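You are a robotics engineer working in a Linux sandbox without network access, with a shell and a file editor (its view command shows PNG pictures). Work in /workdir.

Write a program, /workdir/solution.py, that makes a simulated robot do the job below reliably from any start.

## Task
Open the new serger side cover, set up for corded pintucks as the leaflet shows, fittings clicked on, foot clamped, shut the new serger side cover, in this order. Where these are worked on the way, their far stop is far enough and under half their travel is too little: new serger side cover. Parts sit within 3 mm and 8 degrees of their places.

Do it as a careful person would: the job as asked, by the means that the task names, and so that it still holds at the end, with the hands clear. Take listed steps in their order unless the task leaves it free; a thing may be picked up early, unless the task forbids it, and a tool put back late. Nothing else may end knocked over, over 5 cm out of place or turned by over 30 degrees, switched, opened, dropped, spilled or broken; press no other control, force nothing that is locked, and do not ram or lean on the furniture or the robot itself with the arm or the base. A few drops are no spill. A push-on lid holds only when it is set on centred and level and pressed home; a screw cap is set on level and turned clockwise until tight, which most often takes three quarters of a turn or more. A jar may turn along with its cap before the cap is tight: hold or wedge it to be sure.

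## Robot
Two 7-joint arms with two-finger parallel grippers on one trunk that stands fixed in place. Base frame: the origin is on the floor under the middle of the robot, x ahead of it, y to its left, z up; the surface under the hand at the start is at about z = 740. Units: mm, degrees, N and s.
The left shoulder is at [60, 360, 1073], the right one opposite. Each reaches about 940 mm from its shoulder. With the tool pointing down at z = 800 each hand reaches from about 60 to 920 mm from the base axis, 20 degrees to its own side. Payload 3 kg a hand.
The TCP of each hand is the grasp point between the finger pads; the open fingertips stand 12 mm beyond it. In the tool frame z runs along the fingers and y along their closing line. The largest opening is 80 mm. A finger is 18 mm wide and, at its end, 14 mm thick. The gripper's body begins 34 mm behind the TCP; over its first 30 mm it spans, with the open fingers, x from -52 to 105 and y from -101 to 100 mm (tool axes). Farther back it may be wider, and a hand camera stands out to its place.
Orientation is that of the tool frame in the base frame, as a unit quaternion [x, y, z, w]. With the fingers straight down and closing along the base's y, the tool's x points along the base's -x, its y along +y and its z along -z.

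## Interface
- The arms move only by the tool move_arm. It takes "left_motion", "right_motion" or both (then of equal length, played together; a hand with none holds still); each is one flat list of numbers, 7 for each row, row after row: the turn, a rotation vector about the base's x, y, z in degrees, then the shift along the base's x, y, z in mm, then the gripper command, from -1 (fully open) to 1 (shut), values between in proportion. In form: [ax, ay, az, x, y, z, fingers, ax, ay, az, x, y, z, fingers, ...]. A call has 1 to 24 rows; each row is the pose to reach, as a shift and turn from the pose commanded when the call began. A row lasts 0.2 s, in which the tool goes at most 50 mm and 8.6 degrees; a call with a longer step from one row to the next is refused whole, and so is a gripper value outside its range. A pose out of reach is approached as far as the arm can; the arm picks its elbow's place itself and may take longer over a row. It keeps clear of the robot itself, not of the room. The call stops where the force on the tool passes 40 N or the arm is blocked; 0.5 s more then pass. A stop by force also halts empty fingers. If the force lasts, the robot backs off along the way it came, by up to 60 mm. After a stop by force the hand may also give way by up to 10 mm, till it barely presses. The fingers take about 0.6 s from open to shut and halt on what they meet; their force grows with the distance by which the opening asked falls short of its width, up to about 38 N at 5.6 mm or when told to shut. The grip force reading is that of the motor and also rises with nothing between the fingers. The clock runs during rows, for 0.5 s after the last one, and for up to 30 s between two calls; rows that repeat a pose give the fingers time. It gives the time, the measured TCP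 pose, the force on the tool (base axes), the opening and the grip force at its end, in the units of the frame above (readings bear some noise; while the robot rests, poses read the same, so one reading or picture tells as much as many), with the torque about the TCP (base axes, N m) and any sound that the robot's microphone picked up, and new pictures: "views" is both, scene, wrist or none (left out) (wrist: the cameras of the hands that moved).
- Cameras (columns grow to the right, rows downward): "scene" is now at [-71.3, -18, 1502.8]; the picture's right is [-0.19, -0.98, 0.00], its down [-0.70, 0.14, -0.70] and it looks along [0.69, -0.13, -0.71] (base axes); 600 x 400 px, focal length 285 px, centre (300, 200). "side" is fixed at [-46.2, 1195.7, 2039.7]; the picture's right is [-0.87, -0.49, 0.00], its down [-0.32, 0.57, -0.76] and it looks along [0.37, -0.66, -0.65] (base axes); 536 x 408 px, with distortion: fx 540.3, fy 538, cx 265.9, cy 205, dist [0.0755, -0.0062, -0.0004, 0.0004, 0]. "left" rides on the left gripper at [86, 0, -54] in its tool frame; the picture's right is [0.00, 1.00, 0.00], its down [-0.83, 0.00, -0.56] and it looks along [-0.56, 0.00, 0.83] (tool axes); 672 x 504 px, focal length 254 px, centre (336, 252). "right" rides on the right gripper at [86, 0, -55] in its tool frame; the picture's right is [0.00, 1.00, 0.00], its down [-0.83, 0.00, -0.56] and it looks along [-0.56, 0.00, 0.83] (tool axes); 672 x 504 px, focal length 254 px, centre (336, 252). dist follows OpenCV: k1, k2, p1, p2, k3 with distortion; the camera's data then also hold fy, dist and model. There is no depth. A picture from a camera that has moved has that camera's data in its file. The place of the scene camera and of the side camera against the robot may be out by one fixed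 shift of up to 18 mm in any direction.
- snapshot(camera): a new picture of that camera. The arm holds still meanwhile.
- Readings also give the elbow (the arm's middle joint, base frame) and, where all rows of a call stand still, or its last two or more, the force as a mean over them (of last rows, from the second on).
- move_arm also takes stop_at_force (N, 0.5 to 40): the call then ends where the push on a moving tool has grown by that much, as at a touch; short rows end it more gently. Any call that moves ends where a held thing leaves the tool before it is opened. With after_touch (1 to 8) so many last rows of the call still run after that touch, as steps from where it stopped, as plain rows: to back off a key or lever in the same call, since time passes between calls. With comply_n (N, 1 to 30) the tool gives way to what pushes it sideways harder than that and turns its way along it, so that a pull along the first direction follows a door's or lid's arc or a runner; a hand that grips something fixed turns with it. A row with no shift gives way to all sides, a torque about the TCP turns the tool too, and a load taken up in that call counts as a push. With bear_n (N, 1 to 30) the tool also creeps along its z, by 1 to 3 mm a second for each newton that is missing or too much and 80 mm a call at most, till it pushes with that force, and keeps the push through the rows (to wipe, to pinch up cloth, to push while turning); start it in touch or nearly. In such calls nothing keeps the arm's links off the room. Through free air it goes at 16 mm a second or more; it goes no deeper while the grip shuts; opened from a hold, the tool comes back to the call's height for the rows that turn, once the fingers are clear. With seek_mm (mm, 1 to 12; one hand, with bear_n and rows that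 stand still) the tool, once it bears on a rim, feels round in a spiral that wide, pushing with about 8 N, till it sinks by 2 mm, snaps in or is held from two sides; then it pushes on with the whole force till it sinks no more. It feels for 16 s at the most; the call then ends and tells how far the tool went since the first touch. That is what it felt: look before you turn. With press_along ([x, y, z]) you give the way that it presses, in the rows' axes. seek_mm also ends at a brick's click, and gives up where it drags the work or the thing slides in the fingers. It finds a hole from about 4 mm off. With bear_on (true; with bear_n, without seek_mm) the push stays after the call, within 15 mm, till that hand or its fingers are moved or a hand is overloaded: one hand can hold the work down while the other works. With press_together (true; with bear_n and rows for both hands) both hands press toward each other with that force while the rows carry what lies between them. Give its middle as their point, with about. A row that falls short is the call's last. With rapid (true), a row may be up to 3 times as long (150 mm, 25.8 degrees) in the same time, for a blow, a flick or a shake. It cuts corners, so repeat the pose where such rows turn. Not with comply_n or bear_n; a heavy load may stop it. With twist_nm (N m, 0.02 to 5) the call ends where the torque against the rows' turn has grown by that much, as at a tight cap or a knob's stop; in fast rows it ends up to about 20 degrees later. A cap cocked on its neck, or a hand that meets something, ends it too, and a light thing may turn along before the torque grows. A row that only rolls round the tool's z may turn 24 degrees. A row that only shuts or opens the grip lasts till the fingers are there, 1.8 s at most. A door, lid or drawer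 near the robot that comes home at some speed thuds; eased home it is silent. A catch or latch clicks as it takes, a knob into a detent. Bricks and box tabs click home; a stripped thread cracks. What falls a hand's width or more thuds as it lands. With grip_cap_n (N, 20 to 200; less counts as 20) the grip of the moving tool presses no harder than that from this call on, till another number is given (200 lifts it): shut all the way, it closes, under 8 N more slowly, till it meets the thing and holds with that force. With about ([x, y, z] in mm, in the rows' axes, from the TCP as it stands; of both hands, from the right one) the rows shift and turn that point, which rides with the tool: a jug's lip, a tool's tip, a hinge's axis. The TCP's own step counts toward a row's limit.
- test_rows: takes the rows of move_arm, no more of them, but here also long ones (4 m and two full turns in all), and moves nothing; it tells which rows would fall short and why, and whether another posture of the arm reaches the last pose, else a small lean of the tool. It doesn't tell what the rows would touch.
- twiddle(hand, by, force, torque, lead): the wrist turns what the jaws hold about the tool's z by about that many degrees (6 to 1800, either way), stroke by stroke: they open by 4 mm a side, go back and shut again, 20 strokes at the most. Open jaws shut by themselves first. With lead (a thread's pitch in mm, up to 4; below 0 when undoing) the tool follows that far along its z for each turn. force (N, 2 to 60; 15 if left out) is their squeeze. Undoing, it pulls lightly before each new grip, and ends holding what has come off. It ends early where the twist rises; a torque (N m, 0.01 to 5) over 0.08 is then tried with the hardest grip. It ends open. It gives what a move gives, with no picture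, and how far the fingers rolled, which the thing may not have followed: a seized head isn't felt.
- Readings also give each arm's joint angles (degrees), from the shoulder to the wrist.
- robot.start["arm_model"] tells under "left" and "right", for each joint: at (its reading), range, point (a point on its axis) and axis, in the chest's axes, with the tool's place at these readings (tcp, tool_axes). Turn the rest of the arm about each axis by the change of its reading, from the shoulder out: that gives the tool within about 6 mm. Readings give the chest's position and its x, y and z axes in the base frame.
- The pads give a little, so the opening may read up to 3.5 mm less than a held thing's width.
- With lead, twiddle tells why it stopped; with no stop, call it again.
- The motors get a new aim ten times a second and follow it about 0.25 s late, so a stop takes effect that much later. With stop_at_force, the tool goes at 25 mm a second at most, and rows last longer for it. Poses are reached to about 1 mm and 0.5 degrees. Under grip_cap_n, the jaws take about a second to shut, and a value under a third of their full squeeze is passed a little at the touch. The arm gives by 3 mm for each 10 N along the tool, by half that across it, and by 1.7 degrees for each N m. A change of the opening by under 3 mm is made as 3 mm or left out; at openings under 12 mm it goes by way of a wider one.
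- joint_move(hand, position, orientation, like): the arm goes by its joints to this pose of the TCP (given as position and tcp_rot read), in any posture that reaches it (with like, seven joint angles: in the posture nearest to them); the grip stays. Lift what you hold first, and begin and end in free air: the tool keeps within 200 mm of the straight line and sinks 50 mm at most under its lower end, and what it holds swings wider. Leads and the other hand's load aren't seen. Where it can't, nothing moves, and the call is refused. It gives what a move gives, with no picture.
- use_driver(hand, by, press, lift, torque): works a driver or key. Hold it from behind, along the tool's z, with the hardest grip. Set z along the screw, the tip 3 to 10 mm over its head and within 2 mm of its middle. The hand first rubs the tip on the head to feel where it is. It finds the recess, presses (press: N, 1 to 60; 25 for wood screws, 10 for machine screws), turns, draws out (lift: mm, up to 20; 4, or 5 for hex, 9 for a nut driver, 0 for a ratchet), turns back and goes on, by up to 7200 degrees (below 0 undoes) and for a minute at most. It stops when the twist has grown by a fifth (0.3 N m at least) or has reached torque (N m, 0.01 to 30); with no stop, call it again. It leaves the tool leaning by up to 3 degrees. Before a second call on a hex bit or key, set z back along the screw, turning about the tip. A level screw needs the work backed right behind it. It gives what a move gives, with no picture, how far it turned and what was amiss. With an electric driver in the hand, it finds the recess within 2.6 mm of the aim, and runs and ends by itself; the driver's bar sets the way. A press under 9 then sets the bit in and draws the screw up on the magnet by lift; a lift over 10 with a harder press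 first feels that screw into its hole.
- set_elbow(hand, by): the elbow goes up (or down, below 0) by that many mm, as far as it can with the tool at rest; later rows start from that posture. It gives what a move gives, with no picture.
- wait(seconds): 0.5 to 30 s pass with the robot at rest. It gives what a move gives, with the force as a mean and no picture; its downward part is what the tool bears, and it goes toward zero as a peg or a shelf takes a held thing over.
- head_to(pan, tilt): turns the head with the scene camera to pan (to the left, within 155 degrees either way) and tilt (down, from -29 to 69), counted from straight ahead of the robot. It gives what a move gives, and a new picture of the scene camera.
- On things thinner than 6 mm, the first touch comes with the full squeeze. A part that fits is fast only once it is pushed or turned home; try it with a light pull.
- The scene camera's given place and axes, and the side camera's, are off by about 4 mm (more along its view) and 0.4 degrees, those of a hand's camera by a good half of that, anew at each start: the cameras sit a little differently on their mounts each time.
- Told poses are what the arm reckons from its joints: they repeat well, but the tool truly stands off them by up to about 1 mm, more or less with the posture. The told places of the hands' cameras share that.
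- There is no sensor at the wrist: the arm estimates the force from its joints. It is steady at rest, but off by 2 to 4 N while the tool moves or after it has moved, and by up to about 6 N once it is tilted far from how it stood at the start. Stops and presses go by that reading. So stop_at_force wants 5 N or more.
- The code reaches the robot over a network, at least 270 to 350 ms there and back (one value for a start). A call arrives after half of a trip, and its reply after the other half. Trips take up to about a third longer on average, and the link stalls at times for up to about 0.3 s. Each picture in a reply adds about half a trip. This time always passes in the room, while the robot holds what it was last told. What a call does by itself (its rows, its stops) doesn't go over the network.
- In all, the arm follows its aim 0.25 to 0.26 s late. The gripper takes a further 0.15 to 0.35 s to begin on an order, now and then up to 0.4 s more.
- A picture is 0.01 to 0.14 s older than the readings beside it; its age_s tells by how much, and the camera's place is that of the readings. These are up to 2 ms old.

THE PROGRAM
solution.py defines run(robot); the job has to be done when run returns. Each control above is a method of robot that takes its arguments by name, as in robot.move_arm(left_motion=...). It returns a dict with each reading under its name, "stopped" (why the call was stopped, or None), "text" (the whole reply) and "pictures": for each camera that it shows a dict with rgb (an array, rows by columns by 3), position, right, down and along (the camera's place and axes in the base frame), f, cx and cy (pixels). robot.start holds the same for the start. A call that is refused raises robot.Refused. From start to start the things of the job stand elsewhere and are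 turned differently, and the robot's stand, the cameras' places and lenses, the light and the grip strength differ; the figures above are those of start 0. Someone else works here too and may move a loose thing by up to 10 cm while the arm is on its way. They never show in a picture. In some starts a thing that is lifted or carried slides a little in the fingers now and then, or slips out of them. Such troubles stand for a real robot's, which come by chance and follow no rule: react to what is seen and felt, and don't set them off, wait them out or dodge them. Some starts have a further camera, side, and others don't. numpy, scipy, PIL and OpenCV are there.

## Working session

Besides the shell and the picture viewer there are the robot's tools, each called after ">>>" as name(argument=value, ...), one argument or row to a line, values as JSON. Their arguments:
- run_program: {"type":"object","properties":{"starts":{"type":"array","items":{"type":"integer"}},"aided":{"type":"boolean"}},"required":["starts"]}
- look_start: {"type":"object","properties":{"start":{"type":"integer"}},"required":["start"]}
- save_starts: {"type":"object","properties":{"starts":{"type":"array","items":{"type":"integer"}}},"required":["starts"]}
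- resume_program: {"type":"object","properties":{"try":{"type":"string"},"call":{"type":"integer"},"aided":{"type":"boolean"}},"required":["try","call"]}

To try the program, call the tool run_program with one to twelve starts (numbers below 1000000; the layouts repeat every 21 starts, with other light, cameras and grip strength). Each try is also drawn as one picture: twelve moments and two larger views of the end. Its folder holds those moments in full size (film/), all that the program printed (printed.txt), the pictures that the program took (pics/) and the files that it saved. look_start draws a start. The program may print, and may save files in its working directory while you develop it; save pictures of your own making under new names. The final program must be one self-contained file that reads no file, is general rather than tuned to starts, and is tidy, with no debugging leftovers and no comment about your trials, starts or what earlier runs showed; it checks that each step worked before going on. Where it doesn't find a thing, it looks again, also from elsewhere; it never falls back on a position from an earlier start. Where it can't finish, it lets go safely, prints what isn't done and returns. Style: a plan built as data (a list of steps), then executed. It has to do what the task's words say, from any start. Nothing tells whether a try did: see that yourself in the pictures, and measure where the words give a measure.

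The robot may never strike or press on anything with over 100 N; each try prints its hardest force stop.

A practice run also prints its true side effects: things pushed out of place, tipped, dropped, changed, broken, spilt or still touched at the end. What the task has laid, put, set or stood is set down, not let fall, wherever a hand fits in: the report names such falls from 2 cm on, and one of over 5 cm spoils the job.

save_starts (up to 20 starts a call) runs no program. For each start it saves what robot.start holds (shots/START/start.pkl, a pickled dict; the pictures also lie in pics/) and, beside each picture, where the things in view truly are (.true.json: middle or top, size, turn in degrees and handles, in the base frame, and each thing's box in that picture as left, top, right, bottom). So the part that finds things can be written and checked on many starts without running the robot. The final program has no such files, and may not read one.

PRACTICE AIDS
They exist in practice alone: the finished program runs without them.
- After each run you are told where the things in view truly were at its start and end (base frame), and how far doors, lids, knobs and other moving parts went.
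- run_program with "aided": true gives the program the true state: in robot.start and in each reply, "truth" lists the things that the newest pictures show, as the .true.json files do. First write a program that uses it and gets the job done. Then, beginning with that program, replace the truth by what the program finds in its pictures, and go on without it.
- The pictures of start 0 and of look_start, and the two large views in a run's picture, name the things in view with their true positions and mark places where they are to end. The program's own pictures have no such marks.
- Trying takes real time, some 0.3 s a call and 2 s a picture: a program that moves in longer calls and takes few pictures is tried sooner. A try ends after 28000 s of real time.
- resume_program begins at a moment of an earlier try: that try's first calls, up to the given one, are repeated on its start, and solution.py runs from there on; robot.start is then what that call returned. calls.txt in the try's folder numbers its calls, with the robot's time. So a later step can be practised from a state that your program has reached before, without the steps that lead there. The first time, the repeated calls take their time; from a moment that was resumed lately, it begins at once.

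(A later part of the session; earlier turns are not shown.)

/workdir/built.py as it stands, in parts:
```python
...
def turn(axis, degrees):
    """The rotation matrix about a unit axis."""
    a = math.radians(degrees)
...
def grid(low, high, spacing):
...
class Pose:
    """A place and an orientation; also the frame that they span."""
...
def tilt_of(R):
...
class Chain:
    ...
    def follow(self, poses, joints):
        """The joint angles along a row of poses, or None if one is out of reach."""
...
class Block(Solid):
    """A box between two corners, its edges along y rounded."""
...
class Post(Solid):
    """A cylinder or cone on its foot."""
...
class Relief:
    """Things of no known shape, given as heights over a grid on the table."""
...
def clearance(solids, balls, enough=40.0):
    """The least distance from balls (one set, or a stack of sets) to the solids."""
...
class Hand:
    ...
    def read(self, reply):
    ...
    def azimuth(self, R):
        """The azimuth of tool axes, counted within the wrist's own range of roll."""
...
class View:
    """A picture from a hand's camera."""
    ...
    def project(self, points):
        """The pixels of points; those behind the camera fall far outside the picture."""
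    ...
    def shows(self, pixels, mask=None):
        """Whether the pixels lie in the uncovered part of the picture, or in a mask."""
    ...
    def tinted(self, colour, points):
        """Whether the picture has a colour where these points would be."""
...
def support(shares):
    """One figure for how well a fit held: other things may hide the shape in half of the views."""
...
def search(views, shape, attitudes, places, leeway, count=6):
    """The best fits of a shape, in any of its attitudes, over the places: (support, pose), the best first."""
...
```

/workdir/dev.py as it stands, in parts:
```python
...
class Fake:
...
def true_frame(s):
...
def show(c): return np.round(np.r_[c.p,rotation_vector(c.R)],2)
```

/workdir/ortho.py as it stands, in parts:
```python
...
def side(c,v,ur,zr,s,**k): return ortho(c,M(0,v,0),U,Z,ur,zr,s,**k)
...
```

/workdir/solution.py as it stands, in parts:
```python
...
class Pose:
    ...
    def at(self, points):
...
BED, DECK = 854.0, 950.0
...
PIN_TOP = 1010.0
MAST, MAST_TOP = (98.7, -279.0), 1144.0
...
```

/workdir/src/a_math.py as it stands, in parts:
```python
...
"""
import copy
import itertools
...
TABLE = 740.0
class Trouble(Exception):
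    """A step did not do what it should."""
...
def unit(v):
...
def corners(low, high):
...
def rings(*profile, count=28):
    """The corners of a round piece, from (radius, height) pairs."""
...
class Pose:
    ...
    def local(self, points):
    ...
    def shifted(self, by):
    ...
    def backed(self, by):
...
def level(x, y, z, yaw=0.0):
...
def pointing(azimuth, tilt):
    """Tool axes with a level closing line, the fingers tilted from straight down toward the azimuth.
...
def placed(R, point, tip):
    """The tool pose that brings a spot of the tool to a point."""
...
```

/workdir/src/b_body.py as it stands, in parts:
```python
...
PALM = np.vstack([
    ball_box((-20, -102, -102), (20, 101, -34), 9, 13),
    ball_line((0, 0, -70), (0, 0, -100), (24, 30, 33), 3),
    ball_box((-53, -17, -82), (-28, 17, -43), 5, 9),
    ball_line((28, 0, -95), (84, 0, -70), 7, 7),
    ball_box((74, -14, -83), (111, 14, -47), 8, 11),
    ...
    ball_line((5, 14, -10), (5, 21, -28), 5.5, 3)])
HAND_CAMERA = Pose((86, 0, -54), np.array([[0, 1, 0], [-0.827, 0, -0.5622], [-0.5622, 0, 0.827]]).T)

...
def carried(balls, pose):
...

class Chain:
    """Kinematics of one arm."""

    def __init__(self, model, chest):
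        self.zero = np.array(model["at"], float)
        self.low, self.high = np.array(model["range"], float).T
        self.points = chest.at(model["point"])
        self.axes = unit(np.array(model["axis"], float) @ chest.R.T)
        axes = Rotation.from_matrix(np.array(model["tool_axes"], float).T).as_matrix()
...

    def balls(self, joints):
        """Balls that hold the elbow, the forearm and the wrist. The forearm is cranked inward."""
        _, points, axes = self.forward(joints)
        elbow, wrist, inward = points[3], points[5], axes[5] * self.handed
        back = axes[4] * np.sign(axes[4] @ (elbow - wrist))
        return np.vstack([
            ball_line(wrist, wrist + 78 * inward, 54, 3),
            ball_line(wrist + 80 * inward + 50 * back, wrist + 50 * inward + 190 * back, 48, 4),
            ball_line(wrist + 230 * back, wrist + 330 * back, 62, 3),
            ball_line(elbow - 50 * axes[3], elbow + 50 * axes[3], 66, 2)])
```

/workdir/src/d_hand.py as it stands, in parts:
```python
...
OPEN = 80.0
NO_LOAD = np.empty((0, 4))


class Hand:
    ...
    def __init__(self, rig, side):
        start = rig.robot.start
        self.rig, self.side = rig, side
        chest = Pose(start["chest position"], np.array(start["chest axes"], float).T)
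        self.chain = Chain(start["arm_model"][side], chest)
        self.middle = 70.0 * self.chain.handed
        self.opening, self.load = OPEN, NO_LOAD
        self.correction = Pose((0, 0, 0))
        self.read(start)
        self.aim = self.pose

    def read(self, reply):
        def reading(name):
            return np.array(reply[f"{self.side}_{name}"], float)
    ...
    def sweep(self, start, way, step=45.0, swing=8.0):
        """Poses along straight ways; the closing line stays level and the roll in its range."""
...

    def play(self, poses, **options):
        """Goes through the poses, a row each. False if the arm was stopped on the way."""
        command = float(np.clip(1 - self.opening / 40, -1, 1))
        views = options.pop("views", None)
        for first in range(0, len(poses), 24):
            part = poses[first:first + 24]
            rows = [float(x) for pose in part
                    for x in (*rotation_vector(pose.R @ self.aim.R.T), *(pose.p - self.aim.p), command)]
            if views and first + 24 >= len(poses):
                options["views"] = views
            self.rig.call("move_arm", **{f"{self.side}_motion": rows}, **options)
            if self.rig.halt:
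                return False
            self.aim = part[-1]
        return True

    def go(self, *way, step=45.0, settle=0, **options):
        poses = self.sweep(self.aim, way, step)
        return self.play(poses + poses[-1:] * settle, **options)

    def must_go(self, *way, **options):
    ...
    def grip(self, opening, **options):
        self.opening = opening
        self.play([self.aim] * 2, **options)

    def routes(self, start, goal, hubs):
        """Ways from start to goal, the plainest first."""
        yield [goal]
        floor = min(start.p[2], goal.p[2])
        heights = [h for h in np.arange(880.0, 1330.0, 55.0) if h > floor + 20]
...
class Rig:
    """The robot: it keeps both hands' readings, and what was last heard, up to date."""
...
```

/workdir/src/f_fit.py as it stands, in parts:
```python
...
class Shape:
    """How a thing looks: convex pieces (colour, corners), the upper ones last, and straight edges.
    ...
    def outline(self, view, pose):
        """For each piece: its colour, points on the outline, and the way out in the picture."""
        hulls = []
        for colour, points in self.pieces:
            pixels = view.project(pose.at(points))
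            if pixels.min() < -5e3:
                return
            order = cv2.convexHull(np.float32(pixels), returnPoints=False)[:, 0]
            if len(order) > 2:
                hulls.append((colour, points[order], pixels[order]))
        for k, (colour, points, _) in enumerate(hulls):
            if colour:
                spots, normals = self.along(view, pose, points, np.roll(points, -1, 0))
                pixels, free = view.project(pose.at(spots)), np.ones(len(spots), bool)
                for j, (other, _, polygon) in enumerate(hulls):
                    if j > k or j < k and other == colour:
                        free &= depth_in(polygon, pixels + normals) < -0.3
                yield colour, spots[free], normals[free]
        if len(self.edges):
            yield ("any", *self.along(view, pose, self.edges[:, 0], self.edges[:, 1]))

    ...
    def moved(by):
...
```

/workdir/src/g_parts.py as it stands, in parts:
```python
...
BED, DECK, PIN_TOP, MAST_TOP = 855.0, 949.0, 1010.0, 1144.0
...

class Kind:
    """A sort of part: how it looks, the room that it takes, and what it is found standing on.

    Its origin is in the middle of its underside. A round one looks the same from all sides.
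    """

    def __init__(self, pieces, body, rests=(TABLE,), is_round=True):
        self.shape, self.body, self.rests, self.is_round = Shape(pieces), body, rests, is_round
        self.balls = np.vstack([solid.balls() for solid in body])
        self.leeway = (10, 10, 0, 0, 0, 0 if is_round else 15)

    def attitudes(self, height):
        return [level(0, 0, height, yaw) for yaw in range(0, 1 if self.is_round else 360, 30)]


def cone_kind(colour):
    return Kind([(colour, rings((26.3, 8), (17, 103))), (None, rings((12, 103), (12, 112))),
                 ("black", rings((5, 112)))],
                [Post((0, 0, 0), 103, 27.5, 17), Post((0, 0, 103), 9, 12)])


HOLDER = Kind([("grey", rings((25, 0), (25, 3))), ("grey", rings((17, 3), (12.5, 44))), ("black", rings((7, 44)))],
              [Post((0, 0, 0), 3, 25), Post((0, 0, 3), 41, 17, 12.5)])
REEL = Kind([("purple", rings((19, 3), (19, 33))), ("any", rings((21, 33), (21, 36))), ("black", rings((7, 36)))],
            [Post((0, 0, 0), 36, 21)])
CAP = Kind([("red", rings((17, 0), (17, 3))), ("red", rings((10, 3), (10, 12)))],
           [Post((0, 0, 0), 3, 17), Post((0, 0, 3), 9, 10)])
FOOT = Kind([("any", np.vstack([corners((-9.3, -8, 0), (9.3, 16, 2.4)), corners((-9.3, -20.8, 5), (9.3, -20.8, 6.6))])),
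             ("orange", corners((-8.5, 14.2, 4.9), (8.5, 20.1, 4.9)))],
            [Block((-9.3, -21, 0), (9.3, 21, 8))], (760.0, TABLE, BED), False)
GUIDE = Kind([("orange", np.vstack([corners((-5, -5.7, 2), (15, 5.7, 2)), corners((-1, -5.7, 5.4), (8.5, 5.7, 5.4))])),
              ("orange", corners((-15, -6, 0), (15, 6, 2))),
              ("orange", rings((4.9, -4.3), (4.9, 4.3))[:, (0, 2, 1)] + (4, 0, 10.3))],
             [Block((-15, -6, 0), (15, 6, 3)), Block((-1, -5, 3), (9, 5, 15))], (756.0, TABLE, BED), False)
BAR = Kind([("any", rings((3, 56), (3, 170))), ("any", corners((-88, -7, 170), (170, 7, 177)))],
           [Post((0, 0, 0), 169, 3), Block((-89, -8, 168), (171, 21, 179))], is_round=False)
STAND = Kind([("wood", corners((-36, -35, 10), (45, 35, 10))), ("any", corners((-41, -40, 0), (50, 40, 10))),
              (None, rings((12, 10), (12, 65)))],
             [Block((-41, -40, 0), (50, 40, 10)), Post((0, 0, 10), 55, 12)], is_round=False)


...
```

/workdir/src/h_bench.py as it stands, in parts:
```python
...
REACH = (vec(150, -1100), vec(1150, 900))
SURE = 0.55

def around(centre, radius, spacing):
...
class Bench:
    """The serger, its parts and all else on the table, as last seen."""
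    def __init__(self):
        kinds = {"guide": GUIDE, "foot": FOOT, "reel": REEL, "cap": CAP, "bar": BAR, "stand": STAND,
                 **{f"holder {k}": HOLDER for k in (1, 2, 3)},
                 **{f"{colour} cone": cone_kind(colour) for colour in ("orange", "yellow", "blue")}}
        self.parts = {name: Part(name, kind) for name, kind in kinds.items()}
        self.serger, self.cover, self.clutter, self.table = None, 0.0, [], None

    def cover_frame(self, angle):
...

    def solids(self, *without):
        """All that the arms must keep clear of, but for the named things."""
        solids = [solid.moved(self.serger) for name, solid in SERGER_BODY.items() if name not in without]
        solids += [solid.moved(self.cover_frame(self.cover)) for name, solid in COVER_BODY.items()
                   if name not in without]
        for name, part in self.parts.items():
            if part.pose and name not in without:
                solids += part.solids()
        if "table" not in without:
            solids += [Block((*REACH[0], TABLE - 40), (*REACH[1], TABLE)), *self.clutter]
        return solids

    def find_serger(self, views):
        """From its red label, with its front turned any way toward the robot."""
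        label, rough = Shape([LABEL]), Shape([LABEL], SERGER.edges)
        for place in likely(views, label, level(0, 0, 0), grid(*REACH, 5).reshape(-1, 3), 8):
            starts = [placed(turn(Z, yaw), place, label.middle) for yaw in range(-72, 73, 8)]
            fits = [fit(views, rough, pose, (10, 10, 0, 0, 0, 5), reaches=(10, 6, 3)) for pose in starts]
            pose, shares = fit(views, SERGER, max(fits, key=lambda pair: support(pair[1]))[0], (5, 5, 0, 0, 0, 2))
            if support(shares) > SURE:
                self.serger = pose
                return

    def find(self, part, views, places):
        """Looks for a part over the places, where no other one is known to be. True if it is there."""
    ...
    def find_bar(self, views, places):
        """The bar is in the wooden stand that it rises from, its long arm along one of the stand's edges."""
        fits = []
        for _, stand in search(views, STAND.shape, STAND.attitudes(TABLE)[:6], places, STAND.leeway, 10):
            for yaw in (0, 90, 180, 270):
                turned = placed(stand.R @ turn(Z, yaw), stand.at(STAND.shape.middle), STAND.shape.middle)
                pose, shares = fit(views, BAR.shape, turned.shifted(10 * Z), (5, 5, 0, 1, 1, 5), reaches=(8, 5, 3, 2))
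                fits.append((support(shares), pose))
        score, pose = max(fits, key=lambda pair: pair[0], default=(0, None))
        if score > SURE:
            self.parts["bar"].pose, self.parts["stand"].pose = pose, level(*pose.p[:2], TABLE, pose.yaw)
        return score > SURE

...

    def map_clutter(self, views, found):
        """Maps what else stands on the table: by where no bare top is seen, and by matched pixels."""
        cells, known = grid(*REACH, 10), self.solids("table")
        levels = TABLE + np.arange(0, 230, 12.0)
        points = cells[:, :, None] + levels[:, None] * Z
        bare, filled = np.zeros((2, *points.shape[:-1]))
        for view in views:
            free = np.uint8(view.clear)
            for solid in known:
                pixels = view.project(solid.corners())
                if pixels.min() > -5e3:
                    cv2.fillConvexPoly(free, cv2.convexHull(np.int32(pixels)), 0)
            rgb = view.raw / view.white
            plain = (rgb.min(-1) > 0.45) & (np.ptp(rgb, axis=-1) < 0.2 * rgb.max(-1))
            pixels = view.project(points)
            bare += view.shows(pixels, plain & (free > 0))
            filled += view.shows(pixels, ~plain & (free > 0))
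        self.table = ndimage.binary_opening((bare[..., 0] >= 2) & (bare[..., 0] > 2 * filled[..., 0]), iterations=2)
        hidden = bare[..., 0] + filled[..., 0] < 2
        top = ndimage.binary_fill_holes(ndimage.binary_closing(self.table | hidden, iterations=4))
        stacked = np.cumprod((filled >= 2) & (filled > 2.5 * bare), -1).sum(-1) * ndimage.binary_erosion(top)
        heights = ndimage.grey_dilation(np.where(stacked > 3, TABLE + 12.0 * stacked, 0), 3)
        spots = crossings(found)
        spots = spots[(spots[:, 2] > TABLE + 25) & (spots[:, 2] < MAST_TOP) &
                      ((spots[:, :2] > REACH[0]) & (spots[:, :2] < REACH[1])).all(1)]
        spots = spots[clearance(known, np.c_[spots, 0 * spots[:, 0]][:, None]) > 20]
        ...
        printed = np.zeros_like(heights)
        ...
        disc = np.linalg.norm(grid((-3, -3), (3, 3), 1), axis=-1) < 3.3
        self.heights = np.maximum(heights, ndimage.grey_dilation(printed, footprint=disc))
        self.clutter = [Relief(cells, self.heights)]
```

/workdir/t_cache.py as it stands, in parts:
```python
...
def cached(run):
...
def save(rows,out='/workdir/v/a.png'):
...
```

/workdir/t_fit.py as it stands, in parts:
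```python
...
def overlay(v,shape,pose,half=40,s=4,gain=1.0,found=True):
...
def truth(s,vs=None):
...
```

View /workdir/v/a.png

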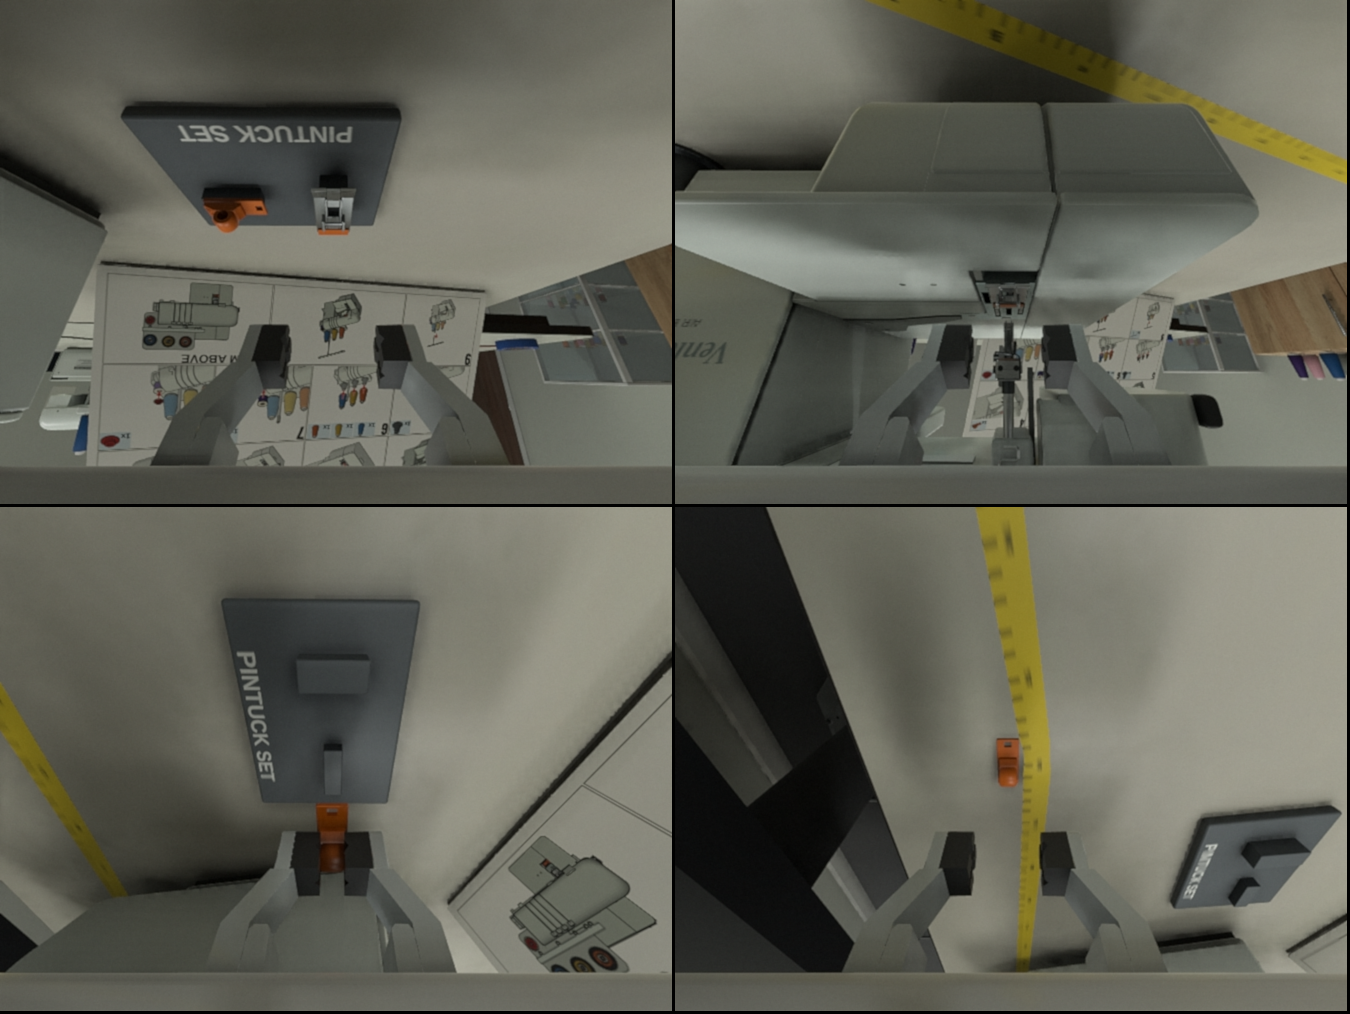

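```bash
cd /workdir && python - <<'EOF'
def sub(p,old,new,count=1):
    s=open(p).read();assert old in s,(p,old);open(p,'w').write(s.replace(old,new,count))
# --- parts
p='src/g_parts.py'
s=open(p).read()
s=s[:s.index('class Kind:')]+'''class Kind:
    """A sort of part: how it looks, the room that it takes, and where it is gripped.

    Its origin is in the middle of its underside. The pads reach down to `low` over that and close to `gap`.
    """

    def __init__(self, pieces, body, low=0.0, gap=0.0, rests=(TABLE, BED), is_round=True):
        self.shape, self.body, self.rests, self.is_round = Shape(pieces), body, rests, is_round
        self.low, self.gap, self.opening = low, gap, max(gap + 12, 26)
        self.balls = np.vstack([solid.balls() for solid in body])
        self.leeway = (10, 10, 0, 0, 0, 0 if is_round else 15)

    def attitudes(self, height):
        return [level(0, 0, height, yaw) for yaw in range(0, 1 if self.is_round else 360, 30)]

    def grasp(self, base, azimuth, tilt):
        """The tool's pose with the middle of its pads over the base."""
        height = self.low + 9 * (math.cos(math.radians(tilt)) + abs(math.sin(math.radians(tilt))))
        return placed(pointing(azimuth, tilt), base + height * Z, PAD_MIDDLE)


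def cone_kind(colour):
    return Kind([(colour, rings((26.3, 8), (17, 103))), (None, rings((12, 103), (12, 112))),
                 ("black", rings((5, 112)))],
                [Post((0, 0, 0), 103, 27.5, 17), Post((0, 0, 103), 9, 12)], 82, 38)


HOLDER = Kind([("grey", rings((25, 0), (25, 3))), ("grey", rings((17, 3), (12.5, 44))), ("black", rings((7, 44)))],
              [Post((0, 0, 0), 3, 25), Post((0, 0, 3), 41, 17, 12.5)], 25, 26.6)
REEL = Kind([("purple", rings((19, 3), (19, 33))), ("any", rings((21, 33), (21, 36))), ("black", rings((7, 36)))],
            [Post((0, 0, 0), 36, 21)], 16, 41)
CAP = Kind([("red", rings((17, 0), (17, 3))), ("red", rings((10, 3), (10, 12)))],
           [Post((0, 0, 0), 3, 17), Post((0, 0, 3), 9, 10)], 4.2, 19)
FOOT = Kind([("any", np.vstack([corners((-9.3, -8, 0), (9.3, 16, 2.4)), corners((-9.3, -20.8, 5), (9.3, -20.8, 6.6))])),
             ("orange", corners((-8.5, 14.2, 4.9), (8.5, 20.1, 4.9)))],
            [Block((-9.3, -21, 0), (9.3, 21, 8))], 0, 18, (760.0, TABLE, BED), False)
GUIDE = Kind([("orange", np.vstack([corners((-5, -5.7, 2), (15, 5.7, 2)), corners((-1, -5.7, 5.4), (8.5, 5.7, 5.4))])),
              ("orange", corners((-15, -6, 0), (15, 6, 2))),
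              ("orange", rings((4.9, -4.3), (4.9, 4.3))[:, (0, 2, 1)] + (4, 0, 10.3))],
             [Block((-15, -6, 0), (15, 6, 3)), Block((-1, -5, 3), (9, 5, 15))], 2.8, 9, (756.0, TABLE, BED), False)
STEM = ("any", rings((3, 56), (3, 170)))
BAR = Kind([STEM, ("any", corners((-88, -7, 170), (170, 7, 177)))],
           [Post((0, 0, 0), 169, 3), Block((-89, -8, 168), (171, 21, 179))], 85, 5.3, is_round=False)
STAND = Kind([("wood", corners((-36, -35, 10), (45, 35, 10))), ("any", corners((-41, -40, 0), (50, 40, 10))),
              (None, rings((12, 10), (12, 65)))],
             [Block((-41, -40, 0), (50, 40, 10)), Post((0, 0, 10), 55, 12)], is_round=False)


class Part:
    """A part, where it was last seen, and whether it is still to be fitted."""

    def __init__(self, name, kind):
        self.name, self.kind, self.pose, self.loose = name, kind, None, True

    def solids(self):
        return [solid.moved(self.pose) for solid in self.kind.body]
'''
open(p,'w').write(s)
sub('src/b_body.py','HAND_CAMERA = Pose','PAD_MIDDLE, PAD_TIP = (0, 0, 3), (9, 0, 12)\nHAND_CAMERA = Pose')
sub('src/b_body.py','''class Chain:''','''def swept(balls, shifts):
    """Sets of balls at each of the shifts; the shifts are counted by the last axis but two."""
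    return balls[..., None, :, :] + np.pad(shifts, [(0, 0)] * (np.ndim(shifts) - 1) + [(0, 1)])[..., None, :]


class Chain:''')
sub('src/b_body.py','''    def balls(self, joints):''','''    def spare(self, pose):
        """How much farther the arm could stretch."""
        to_shoulder = self.points[0] - pose.backed(207).p
        along = to_shoulder @ pose.R[:, 2]
        return 712 - math.hypot(along, math.sqrt(to_shoulder @ to_shoulder - along ** 2) - 88)

    def balls(self, joints):''')
# flat pieces seen edge-on
sub('src/f_fit.py','''            if len(order) > 2:
''','''            edge_on = np.ptp(points[:, 2]) == 0 and unit(pose.local(view.pose.p) - points[0])[2] < 0.2
            if len(order) > 2 and not edge_on:
''')
EOF
cat > src/i_stance.py <<'EOF'


# ---------------------------------------------------------------- choosing how to carry a round part

ROOMY, GOOD = 12.0, 6.0
TILTS = (0, 10, -10, 20, -20, 30, -30, 40, -40, 50, -50, 60, -60)
LEVEL_TILTS = (-78, 78, -86, 70, -70)


class Spot:
    """A place where a part stands or is to stand, the things it rests on there, and the lift that frees it."""

    def __init__(self, pose, ground, rise):
        self.pose, self.ground, self.rise = pose, ground, rise


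class Stance:
    """A hand at a spot: its pose, the shifts by which it comes and goes with the part, and the one without."""

    def __init__(self, score, hand, spot, pose, loaded, empty):
        self.score, self.hand, self.spot, self.pose, self.loaded, self.empty = score, hand, spot, pose, loaded, empty


class Chooser:
    """Finds the roomiest way to carry a part, as the bench stands now."""

    def __init__(self, bench, hands):
        self.bench, self.hands = bench, hands
        self.stance, self.ways_off = functools.cache(self.stance), functools.cache(self.ways_off)

    def ways_off(self, kind, spot, name):
        """Shifts that free a part: straight up, or first aside where something hangs over it."""
        balls, solids = carried(kind.balls, spot.pose), self.bench.solids(name, *spot.ground)
        ways = []
        for aside in [0 * Z, *rings((20, 4), (45, 4), (80, 4), count=12)]:
            shifts = np.vstack([np.linspace(0 * Z, aside, 5)[:-1], np.linspace(aside, aside + spot.rise * Z, 14)])
            room = clearance(solids, swept(balls, shifts), ROOMY)
            if room.min() > min(room[0], GOOD) - 1 or spot.ground != ("table",):
                if not aside.any() and (room.min() > 3 or spot.ground != ("table",)):
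                    return [[spot.rise * Z]]
                ways.append((min(room[4:].min(), 8) - 0.03 * np.linalg.norm(aside), [aside, aside + spot.rise * Z]))
        return [way for _, way in sorted(ways, key=lambda pair: -pair[0])[:4]]

    def stance(self, hand, kind, spot, tilt, name=None):
        """The roomiest stance with this tilt that the arm can take, or None."""
        poses = [kind.grasp(spot.pose.p, hand.middle + roll, tilt) for roll in range(-170, 171, 10)]
        poses = [pose for pose in poses if hand.chain.spare(pose) > 0]
        if not poses:
            return None
        solids, own = self.bench.solids(name, *spot.ground), hand.balls(kind.opening, NO_LOAD)
        ground = self.bench.named(*spot.ground)
        balls = np.array([carried(own, pose) for pose in poses])
        rooms = np.minimum(clearance(solids, balls, ROOMY), 4 * clearance(ground, balls, ROOMY))
        itself = [solid.moved(spot.pose) for solid in kind.body[:None if name else 1]]
        found = []
        for pose, body, room in zip(poses, balls, rooms):
            if room < 2:
                continue

            def roomiest(ways):
                shifts = [np.vstack([np.linspace(a, b, int(np.linalg.norm(b - a) / 15) + 2)[1:]
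                                     for a, b in zip([0 * Z] + way, way)]) for way in ways]
                return max(((min(clearance(solids, swept(body, steps), ROOMY).min(),
                                 hand.chain.spare(pose.shifted(way[-1]))), way) for way, steps in zip(ways, shifts)),
                           key=lambda pair: pair[0], default=(0, None))
            out = max(55.0, spot.rise if spot.ground[0].startswith("pin") else 0)
            with_part, loaded = roomiest(self.ways_off(kind, spot, name))
            without, empty = roomiest([[out * Z]] * (abs(tilt) < 65) + [[-out * pose.R[:, 2]]] * (tilt != 0))
            palm = clearance(itself, swept(body[:len(PALM)], np.outer((0, 0.5, 1), empty[0])), ROOMY).min()
            score = min(room, with_part, without, 2 * palm, hand.chain.spare(pose))
            found.append(Stance(score, hand, spot, pose, loaded, empty[0]))
        found.sort(key=lambda stance: 0.008 * abs(hand.azimuth(stance.pose.R) - hand.middle) - stance.score)
        best = None
        for stance in found:
            if stance.score <= (best.score if best else 2):
                break
            way = [stance.pose.shifted(by) for by in (stance.empty, 0 * Z, *stance.loaded)]
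            stance.score = min(stance.score, hand.arm_room(solids + ground, way))
            if stance.score > (best.score if best else 2):
                best = stance
        return best

    def carry(self, part, source, target):
        """The best single carry, as (score, [(stance to take it, stance to leave it)])."""
        best = (0.0, [])
        for tilt in LEVEL_TILTS if part.kind is BAR else TILTS:
            cost = 0.0 if part.kind is BAR else 0.04 * abs(tilt)
            for hand in self.hands:
                if best[0] >= ROOMY - cost - 1:
                    return best
                leave = self.stance(hand, part.kind, target, tilt)
                if leave and leave.score - cost > best[0]:
                    take = self.stance(hand, part.kind, source, tilt, part.name)
                    if take and min(take.score, leave.score) - cost > best[0]:
                        best = min(take.score, leave.score) - cost, [(take, leave)]
        return best

    def carries(self, parts, target, stops):
        """Which of the parts to bring to the target, and by which carries: one, or two by way of a stop."""
        sources = {part: self.bench.spot_of(part) for part in parts}
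        options = [(*self.carry(part, source, target), part) for part, source in sources.items()]
        for stop, (part, source) in itertools.product(stops, sources.items()):
            if max(option[0] for option in options) < GOOD and np.linalg.norm(stop.pose.p - source.pose.p) > 60:
                first, second = self.carry(part, source, stop), self.carry(part, stop, target)
                options.append((min(first[0], second[0]) * 0.7, first[1] + second[1], part))
        score, legs, part = max(options, key=lambda option: option[0])
        if score <= 0:
            raise Trouble(f"no hand can bring the {part.name} to its place")
        return part, legs
EOF
sed -i 's/^import copy$/import copy\nimport functools/' src/a_math.py
```

```text
(no output)
```

```bash
cd /workdir && python - <<'EOF'
def sub(p,old,new,count=1):
    s=open(p).read();assert old in s,(p,old);open(p,'w').write(s.replace(old,new,count))
sub('src/i_stance.py','kind.body[:None if name else 1]]','kind.body if name]')
p='src/d_hand.py'
sub(p,'''        self.read(start)
        self.aim = self.pose
''','''        self.read(start)
        self.aim = self.pose
        self.home = Pose(HOMES[side], pointing(0, 0))
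        self.rest_joints = self.chain.follow(self.sweep(self.pose, [self.home]), self.joints)[-1]
''')
sub(p,'''NO_LOAD = np.empty((0, 4))
''','''NO_LOAD = np.empty((0, 4))
HOMES = {"left": (400, 380, 1250), "right": (400, -450, 1250)}
''')
sub(p,'''    def play(self''','''    def arm_room(self, solids, way):
        """The clearance of the arm along a way that it comes to from its home; below 0 if it can't go there."""
        postures = self.chain.follow(self.sweep(self.home, way[:1]), self.rest_joints)
        postures = postures and self.chain.follow(self.sweep(way[0], way[1:]), postures[-1])
        return clearance(solids, [self.chain.balls(q) for q in postures]).min() - 4 if postures else -1.0

    def play(self''')
sub(p,'''    def go(self, *way, step=45.0, settle=0, **options):
        poses = self.sweep(self.aim, way, step)
        return self.play(poses + poses[-1:] * settle, **options)
''','''    def go(self, *way, step=25.0, **options):
        """Goes straight from pose to pose, pausing for a row at each."""
        legs = [self.sweep(a, [b], step) + [b] for a, b in zip((self.aim, *way), way)]
        return self.play(sum(legs, []), **options)
''')
sub(p,'''        self.play([self.aim] * 2, **options)
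''','''        self.play([self.aim] * 2, **options)

    def look(self):
        self.play([self.aim], views="wrist")
        return View(self, self.rig.reply["pictures"][self.side])
''')
p='src/h_bench.py'
s=open(p).read()
a=s.index('    def solids(self, *without):');b=s.index('    def find_serger')
s=s[:a]+'''    def things(self):
        """The solids of everything, by name."""
        things = {"table": [Block((*REACH[0], TABLE - 40), (*REACH[1], TABLE))], "clutter": self.clutter}
        if self.serger:
            things.update({name: [solid.moved(self.serger)] for name, solid in SERGER_BODY.items()})
            things.update({name: [solid.moved(self.cover_frame(self.cover))] for name, solid in COVER_BODY.items()})
        return {**things, **{name: part.solids() for name, part in self.parts.items() if part.pose}}

    def solids(self, *without):
        return [solid for name, solids in self.things().items() if name not in without for solid in solids]

    def named(self, *names):
        return [solid for name, solids in self.things().items() if name in names for solid in solids]

    def spot_of(self, part):
        if part.kind is BAR:
            return Spot(part.pose, ("stand", "table"), 75)
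        return Spot(part.pose, ("table",), 160) if part.pose.p[2] < BED - 5 else Spot(part.pose, ("bed",), 12)

    def seat(self, pin, height):
        """The spot on one of the pins, over whatever is on it already."""
        pose = self.serger @ level(*PINS[pin], height)
        below = [name for name, part in self.parts.items()
                 if not part.loose and np.linalg.norm((part.pose.p - pose.p)[:2]) < 10]
        return Spot(pose, (f"pin {pin}", "deck", *below), PIN_TOP + 10 - height)

    def free_places(self, low, high, wanted):
        """Places on bare table between two corners, the free ones near the wanted one first."""
        places = grid(low, high, 20).reshape(-1, 3) + TABLE * Z
        points = self.serger.at(places)
        bare = ndimage.map_coordinates(self.bare, (points[:, :2] - REACH[0]).T / 10, order=1)
        room = clearance(self.solids("table"), np.c_[points + 30 * Z, 0 * bare][:, None], 110.0)
        scores = np.minimum(3 * bare, room) - 0.1 * np.linalg.norm(places[:, :2] - wanted, axis=1)
        return points[np.argsort(-scores)][:12]

'''+s[b:]
s=s.replace('self.serger, self.cover, self.clutter, self.table = None, 0.0, [], None','self.serger, self.cover, self.clutter, self.bare = None, 0.0, [], None')
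s=s.replace('SURE = 0.55','SURE = 0.62')
a=s.index('        fits = []\n        for _, stand');b=s.index('        score, pose = max(fits')
s=s[:a]+'''        fits = []
        for _, stand in search(views, STAND.shape, STAND.attitudes(TABLE)[:6], places, STAND.leeway, 10):
            for yaw in (0, 90, 180, 270):
                pose = placed(stand.R @ turn(Z, yaw), stand.at(STAND.shape.middle), STAND.shape.middle).shifted(10 * Z)
                pose, _ = fit(views, Shape([STEM]), pose, (8, 8, 0, 0, 0, 0), reaches=(8, 5, 3))
                pose, shares = fit(views, BAR.shape, pose, (3, 3, 0, 1, 1, 5), reaches=(8, 5, 3, 2))
                fits.append((support(shares), pose))
'''+s[b:]
a=s.index('    def map_clutter')
s=s[:a]+'''    def lies_open(self, part, view):
        """Whether a view should show the part, if it is still where it was."""
        points = part.pose.at(np.vstack([points for _, points in part.kind.shape.pieces]))
        sight = np.linspace(view.pose.p, points.mean(0), 40)[:-1]
        return (view.shows(view.project(points)).mean() > 0.85 and np.linalg.norm(sight[0] - sight[-1]) < 450 and
                clearance(self.solids(part.name, "table", "stand", "clutter"), np.c_[sight, 0 * sight[:, 0]]) > 6)

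    def measure(self, part, views, reaches=(12, 6, 3, 2, 2)):
        """Fits a part anew where it was last seen. False if it isn't there."""
        leeway = (3, 3, 0, 0.5, 0.5, 3) if part.kind is BAR else part.kind.leeway
        pose, shares = fit(views, part.kind.shape, part.pose, leeway, reaches=reaches)
        if support(shares) > SURE:
            part.pose = pose
        return support(shares) > SURE

    def review(self, view):
        """Follows up the loose parts that a view no longer shows in their places. Returns their names."""
        moved = []
        for part in self.parts.values():
            if part.loose and part.pose and part.kind.is_round and self.lies_open(part, view):
                before = part.pose
                if not self.measure(part, [view]) and not self.find(part, [view], around(before.p, 130, 4)):
                    if max(view.tinted(colour, before.at(0.7 * points + 0.3 * points.mean(0))).mean()
                           for colour, points in part.kind.shape.tints.items() if colour != "black") < 0.15:
                        part.pose = None
                if part.pose is None or np.linalg.norm(part.pose.p - before.p) > 6:
                    moved.append(part.name)
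                else:
                    part.pose = before
        return moved

'''+s[a:]
s=s.replace("self.table = ndimage.binary_opening((bare","table = ndimage.binary_opening((bare")
s=s.replace("ndimage.binary_closing(self.table | hidden","ndimage.binary_closing(table | hidden")
s=s.replace('''        self.heights = np.maximum(heights, ndimage.grey_dilation(printed, footprint=disc))
        self.clutter = [Relief(cells, self.heights)]
''','''        beside_known = clearance(known, np.dstack([cells + (TABLE + 20) * Z, 0 * heights])[..., None, :], 60.0) < 50
        heights = np.maximum(heights * ~beside_known, ndimage.grey_dilation(printed, footprint=disc))
        self.clutter, self.bare = [Relief(cells, heights)], ndimage.distance_transform_edt(table, 10)
''')
s=s.replace('cells, known = grid(*REACH, 10), self.solids("table")','cells, known = grid(*REACH, 10), self.solids("table", "clutter")')
open(p,'w').write(s)
EOF
cat > t_choose.py <<'EOF'
from t_fit import *
import time,built
def bench_of(s):
    b=Bench();b.serger=true_frame(s);n={'holder':0,'cone':0}
    f=f'v/bench_{s}.pkl'
    if os.path.exists(f): o=pickle.load(open(f,'rb'));b.clutter,b.bare=o.clutter,o.bare;T=[(k,p.pose) for k,p in o.parts.items() if 'cone' in k]
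    else:
        b.bare=np.full(grid(*REACH,10).shape[:2],100.);b.bare[:int((b.serger.p[0]-165-REACH[0][0])/10)+3]=0;T=None
    for k,p in truth(s):
        if k=='holder': n[k]+=1;k=f'holder {n[k]}'
        if k=='cone': n[k]+=1;k=('orange','yellow','blue')[n[k]-1]+' cone'
        b.parts[k].pose=p
        if k=='stand': b.parts['bar'].pose=p.shifted(10*Z)
    for k,p in T or []: b.parts[k].pose=p
    return b
H=('holder 1','holder 2','holder 3')
JOBS=[(H,1,DECK),(H,0,DECK),(H,2,DECK),(('yellow cone',),1,DECK+4),(('orange cone',),0,DECK+4),(('blue cone',),2,DECK+4),(('reel',),3,DECK),(('cap',),3,DECK+36),(('bar',),None,None)]
if __name__=='__main__':
  for s in map(int,sys.argv[1:]):
    rig=Rig(Fake(s));b=bench_of(s);b.cover=55;line=[];t0=time.time()
    for names,pin,h in JOBS:
        parts=[b.parts[n] for n in names if b.parts[n].loose]
        tgt=b.seat(pin,h) if h else Spot(b.serger@level(*MAST,MAST_TOP-35),('mast',),47)
        stops=[Spot(b.serger@level(-90,-138,BED),('bed',),12),Spot(Pose(b.free_places((-260,-640),(100,-360),(-60,-450))[0]),('table',),160)]
        try: part,legs=Chooser(b,(rig.right,rig.left)).carries(parts,tgt,stops if h else [])
        except Trouble as t: line.append(f'!!{names[0][:3]}{pin}');part=parts[0];legs=[]
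        if legs: line.append(f"{part.name[:3]}{pin if h else ''}:"+'+'.join(f"{a.hand.side[0].upper()}{tilt_of(a.pose.R):.0f}({a.score:.0f}{'s'*(len(a.loaded)>1)},{c.score:.0f})" for a,c in legs))
        part.pose,part.loose=tgt.pose,False
    print(s,' '.join(line),f'{time.time()-t0:.0f}s',flush=True)
EOF
python t_bench.py | cut -c1-200; python t_choose.py 0 13
```

```text
0 [] [ 0.2 -0.2] 19.94 gui 0.2/-3 100, foo 0.4/0 94, ree 0.6 92, cap 1.3 100, bar 10.7/1 81, sta 10.7/1 27, hol 0.6 100, hol 0.8 99, hol 1.3 86, ora 1.3 89, yel 1.2 93, blu 1.6 97 15s 2s
0 hol1:R10(12,12) hol0:R0(12,12) !!hol2 yel1:R0(12,12) ora0:R0(12,12) blu2:R0(12,12) !!ree3 cap3:R20(12,12) bar:R-78(12,12) 7sTraceback (most recent call last):
  File "/workdir/t_bench.py", line 16, in <module>
    H=b.heights;im=cv2.applyColorMap(np.uint8(np.clip((H-740)*0.85,0,255)),cv2.COLORMAP_JET)[...,::-1].copy();im[H==0]=(0,0,0);im[(H==0)&(b.table>0)]=(90,90,90)
      ^^^^^^^^^
AttributeError: 'Bench' object has no attribute 'heights'
Traceback (most recent call last):
  File "/workdir/t_choose.py", line 20, in <module>
    rig=Rig(Fake(s));b=bench_of(s);b.cover=55;line=[];t0=time.time()
                       ~~~~~~~~^^^
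  File "/workdir/t_choose.py", line 6, in bench_of
    if os.path.exists(f): o=pickle.load(open(f,'rb'));b.clutter,b.bare=o.clutter,o.bare;T=[(k,p.pose) for k,p in o.parts.items() if 'cone' in k]
                                                                                 ^^^^^^
AttributeError: 'Bench' object has no attribute 'bare'
```

```bash
cd /workdir && python - <<'EOF'
s=open('t_bench.py').read()
s=s[:s.index('    H=b.heights')]
open('t_bench.py','w').write(s)
EOF
python t_bench.py | cut -c1-220 &
cat > t_dbg.py <<'EOF'
from t_choose import *
s=0;rig=Rig(Fake(s));b=bench_of(s);b.cover=55
c=Chooser(b,(rig.right,rig.left))
for n in ('holder 1','holder 2','holder 3','reel'):
    p=b.parts[n];sp=b.spot_of(p);print(n,np.round(b.serger.local(p.pose.p)),[np.round(w[0]) for w in c.ways_off(p.kind,sp,n)])
    tg=b.seat(2 if n!='reel' else 3,DECK)
    print([(t,*[x and round(x.score) for x in (c.stance(rig.right,p.kind,sp,t,n),c.stance(rig.right,p.kind,tg,t))]) for t in TILTS])
rig,vs,s=cached('026_start0');T=dict(truth(s,vs));B=T['stand'].shifted(10*Z)
near=sorted((v for v in vs if v.shows(v.project(B.at((0,0,100))))),key=lambda v:np.linalg.norm(v.pose.p-B.p))[:6]
save([[overlay(v,BAR.shape,P,100,2) for v in near[:4]] for P in (B,b.parts['bar'].pose if 0 else pickle.load(open('v/bench_0.pkl','rb')).parts['bar'].pose)])
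print(show(B),show(pickle.load(open('v/bench_0.pkl','rb')).parts['bar'].pose))
EOF
sleep 25; python t_dbg.py; wait
```

```text
holder 1 [ -28. -330.  740.] [array([-39., -22.,   4.]), array([-23., -39.,   4.]), array([ -0., -45.,   4.]), array([ 23., -39.,   4.])]
[(0, None, None), (10, None, 10), (-10, None, 8), (20, None, 12), (-20, None, 12), (30, None, 12), (-30, None, 12), (40, None, 12), (-40, None, 12), (50, None, 8), (-50, None, 12), (60, None, None), (-60, None, 12)]
holder 2 [ -98. -471.  740.] [array([  0.,   0., 160.])]
[(0, 12, None), (10, 12, 10), (-10, 12, 8), (20, 12, 12), (-20, 12, 12), (30, 12, 12), (-30, 12, 12), (40, 12, 12), (-40, 12, 12), (50, None, 8), (-50, 12, 12), (60, None, None), (-60, 12, 12)]
holder 3 [-175. -565.  740.] [array([  0.,   0., 160.])]
[(0, 12, None), (10, 12, 10), (-10, 12, 8), (20, 12, 12), (-20, 12, 12), (30, 12, 12), (-30, 12, 12), (40, 12, 12), (-40, 12, 12), (50, None, 8), (-50, 12, 12), (60, None, None), (-60, 12, 12)]
reel [-243. -306.  740.] [array([  0.,   0., 160.])]
[(0, 12, 5), (10, 12, 4), (-10, 12, 4), (20, 12, 3), (-20, 12, 3), (30, 12, 2), (-30, 12, 2), (40, None, 3), (-40, 12, 3), (50, None, 6), (-50, 12, 6), (60, None, 2), (-60, 12, 6)]
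[ 790.4  -287.58  750.      0.      0.      3.  ] [ 797.33 -279.44  750.      2.25   -1.      2.15]
0 [] [ 0.2 -0.2] 19.94 gui 0.2/-3 100, foo 0.4/0 94, ree 0.6 92, cap 1.3 100, bar 10.7/1 81, sta 10.7/1 27, hol 0.6 100, hol 0.8 99, hol 1.3 86, ora 1.3 89, yel 1.2 93, blu 1.6 97 17s 2s
13 [] [-0.1  0.6] 20.04 gui 0.6/2 99, foo 0.7/-1 93, ree 0.5 88, cap 0.7 100, bar 3.0/-0 96, sta 3.0/-0 84, hol 0.6 99, hol 0.7 100, hol 0.9 98, ora 0.8 92, yel 0.5 93, blu 1.0 91 18s 2s
1 [] [-0.8  0.6] 20.07 gui 1.1/-180 99, foo 0.5/0 97, ree 1.2 87, cap 0.3 95, bar 1.6/0 88, sta 1.6/0 82, hol 1.4 98, hol 1.3 100, hol 0.8 93, ora 0.6 76, yel 0.6 88, blu 0.9 86 15s 2s
2 ['foot'] [0.  0.4] 20.05 gui 1.0/0 100, ree 1.0 90, cap 0.4 100, bar 1.4/-0 93, sta 1.4/-0 93, hol 0.3 100, hol 0.3 98, hol 0.4 98, ora 0.6 92, yel 0.6 94, blu 1.3 80 23s 3s
4 [] [ 0.3 -1.2] 19.89 gui 1.1/0 100, foo 1.0/-0 98, ree 1.4 88, cap 2.6 100, bar 2.7/-1 91, sta 2.7/-1 90, hol 1.3 100, hol 1.6 99, hol 1.8 77, ora 2.5 91, yel 1.8 93, blu 1.3 93 18s 3s
6 [] [-1.   0.3] 20.01 gui 1.6/1 100, foo 1.6/0 99, ree 1.3 89, cap 1.4 98, bar 1.1/1 88, sta 1.1/1 66, hol 0.9 100, hol 1.8 99, hol 1.7 99, ora 1.6 95, yel 1.0 90, blu 0.6 83 18s 2s
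9 [] [-0.5 -0.1] 19.98 gui 1.6/-4 100, foo 1.4/-1 92, ree 0.3 89, cap 0.3 100, bar 0.7/-0 85, sta 0.7/-0 80, hol 0.9 100, hol 0.3 99, hol 0.3 91, ora 1.4 83, yel 0.5 93, blu 1.1 81 17s 3s
15 [] [0.1 0.9] 19.97 gui 1.2/-2 100, foo 1.0/0 97, ree 0.8 89, cap 1.2 100, bar 0.6/-1 94, sta 0.6/-1 89, hol 0.8 100, hol 1.2 99, hol 0.6 98, ora 0.3 86, yel 0.8 93, blu 1.1 82 18s 3s
17 [] [ 0.3 -0.3] 19.92 gui 1.5/-5 100, foo 1.2/1 92, ree 1.1 85, cap 1.6 95, bar 1.3/0 86, sta 1.3/0 83, hol 1.3 100, hol 1.1 100, hol 1.0 99, ora 0.8 93, yel 1.0 88, blu 1.4 81 18s 3s
19 [] [ 0.3 -0.3] 20.03 gui 1.1/-0 99, foo 0.2/0 98, ree 1.2 83, cap 0.7 100, bar 0.3/0 90, sta 0.3/0 84, hol 1.3 100, hol 0.5 100, hol 1.2 96, ora 1.0 93, yel 1.8 98, blu 1.3 93 17s 2s
```

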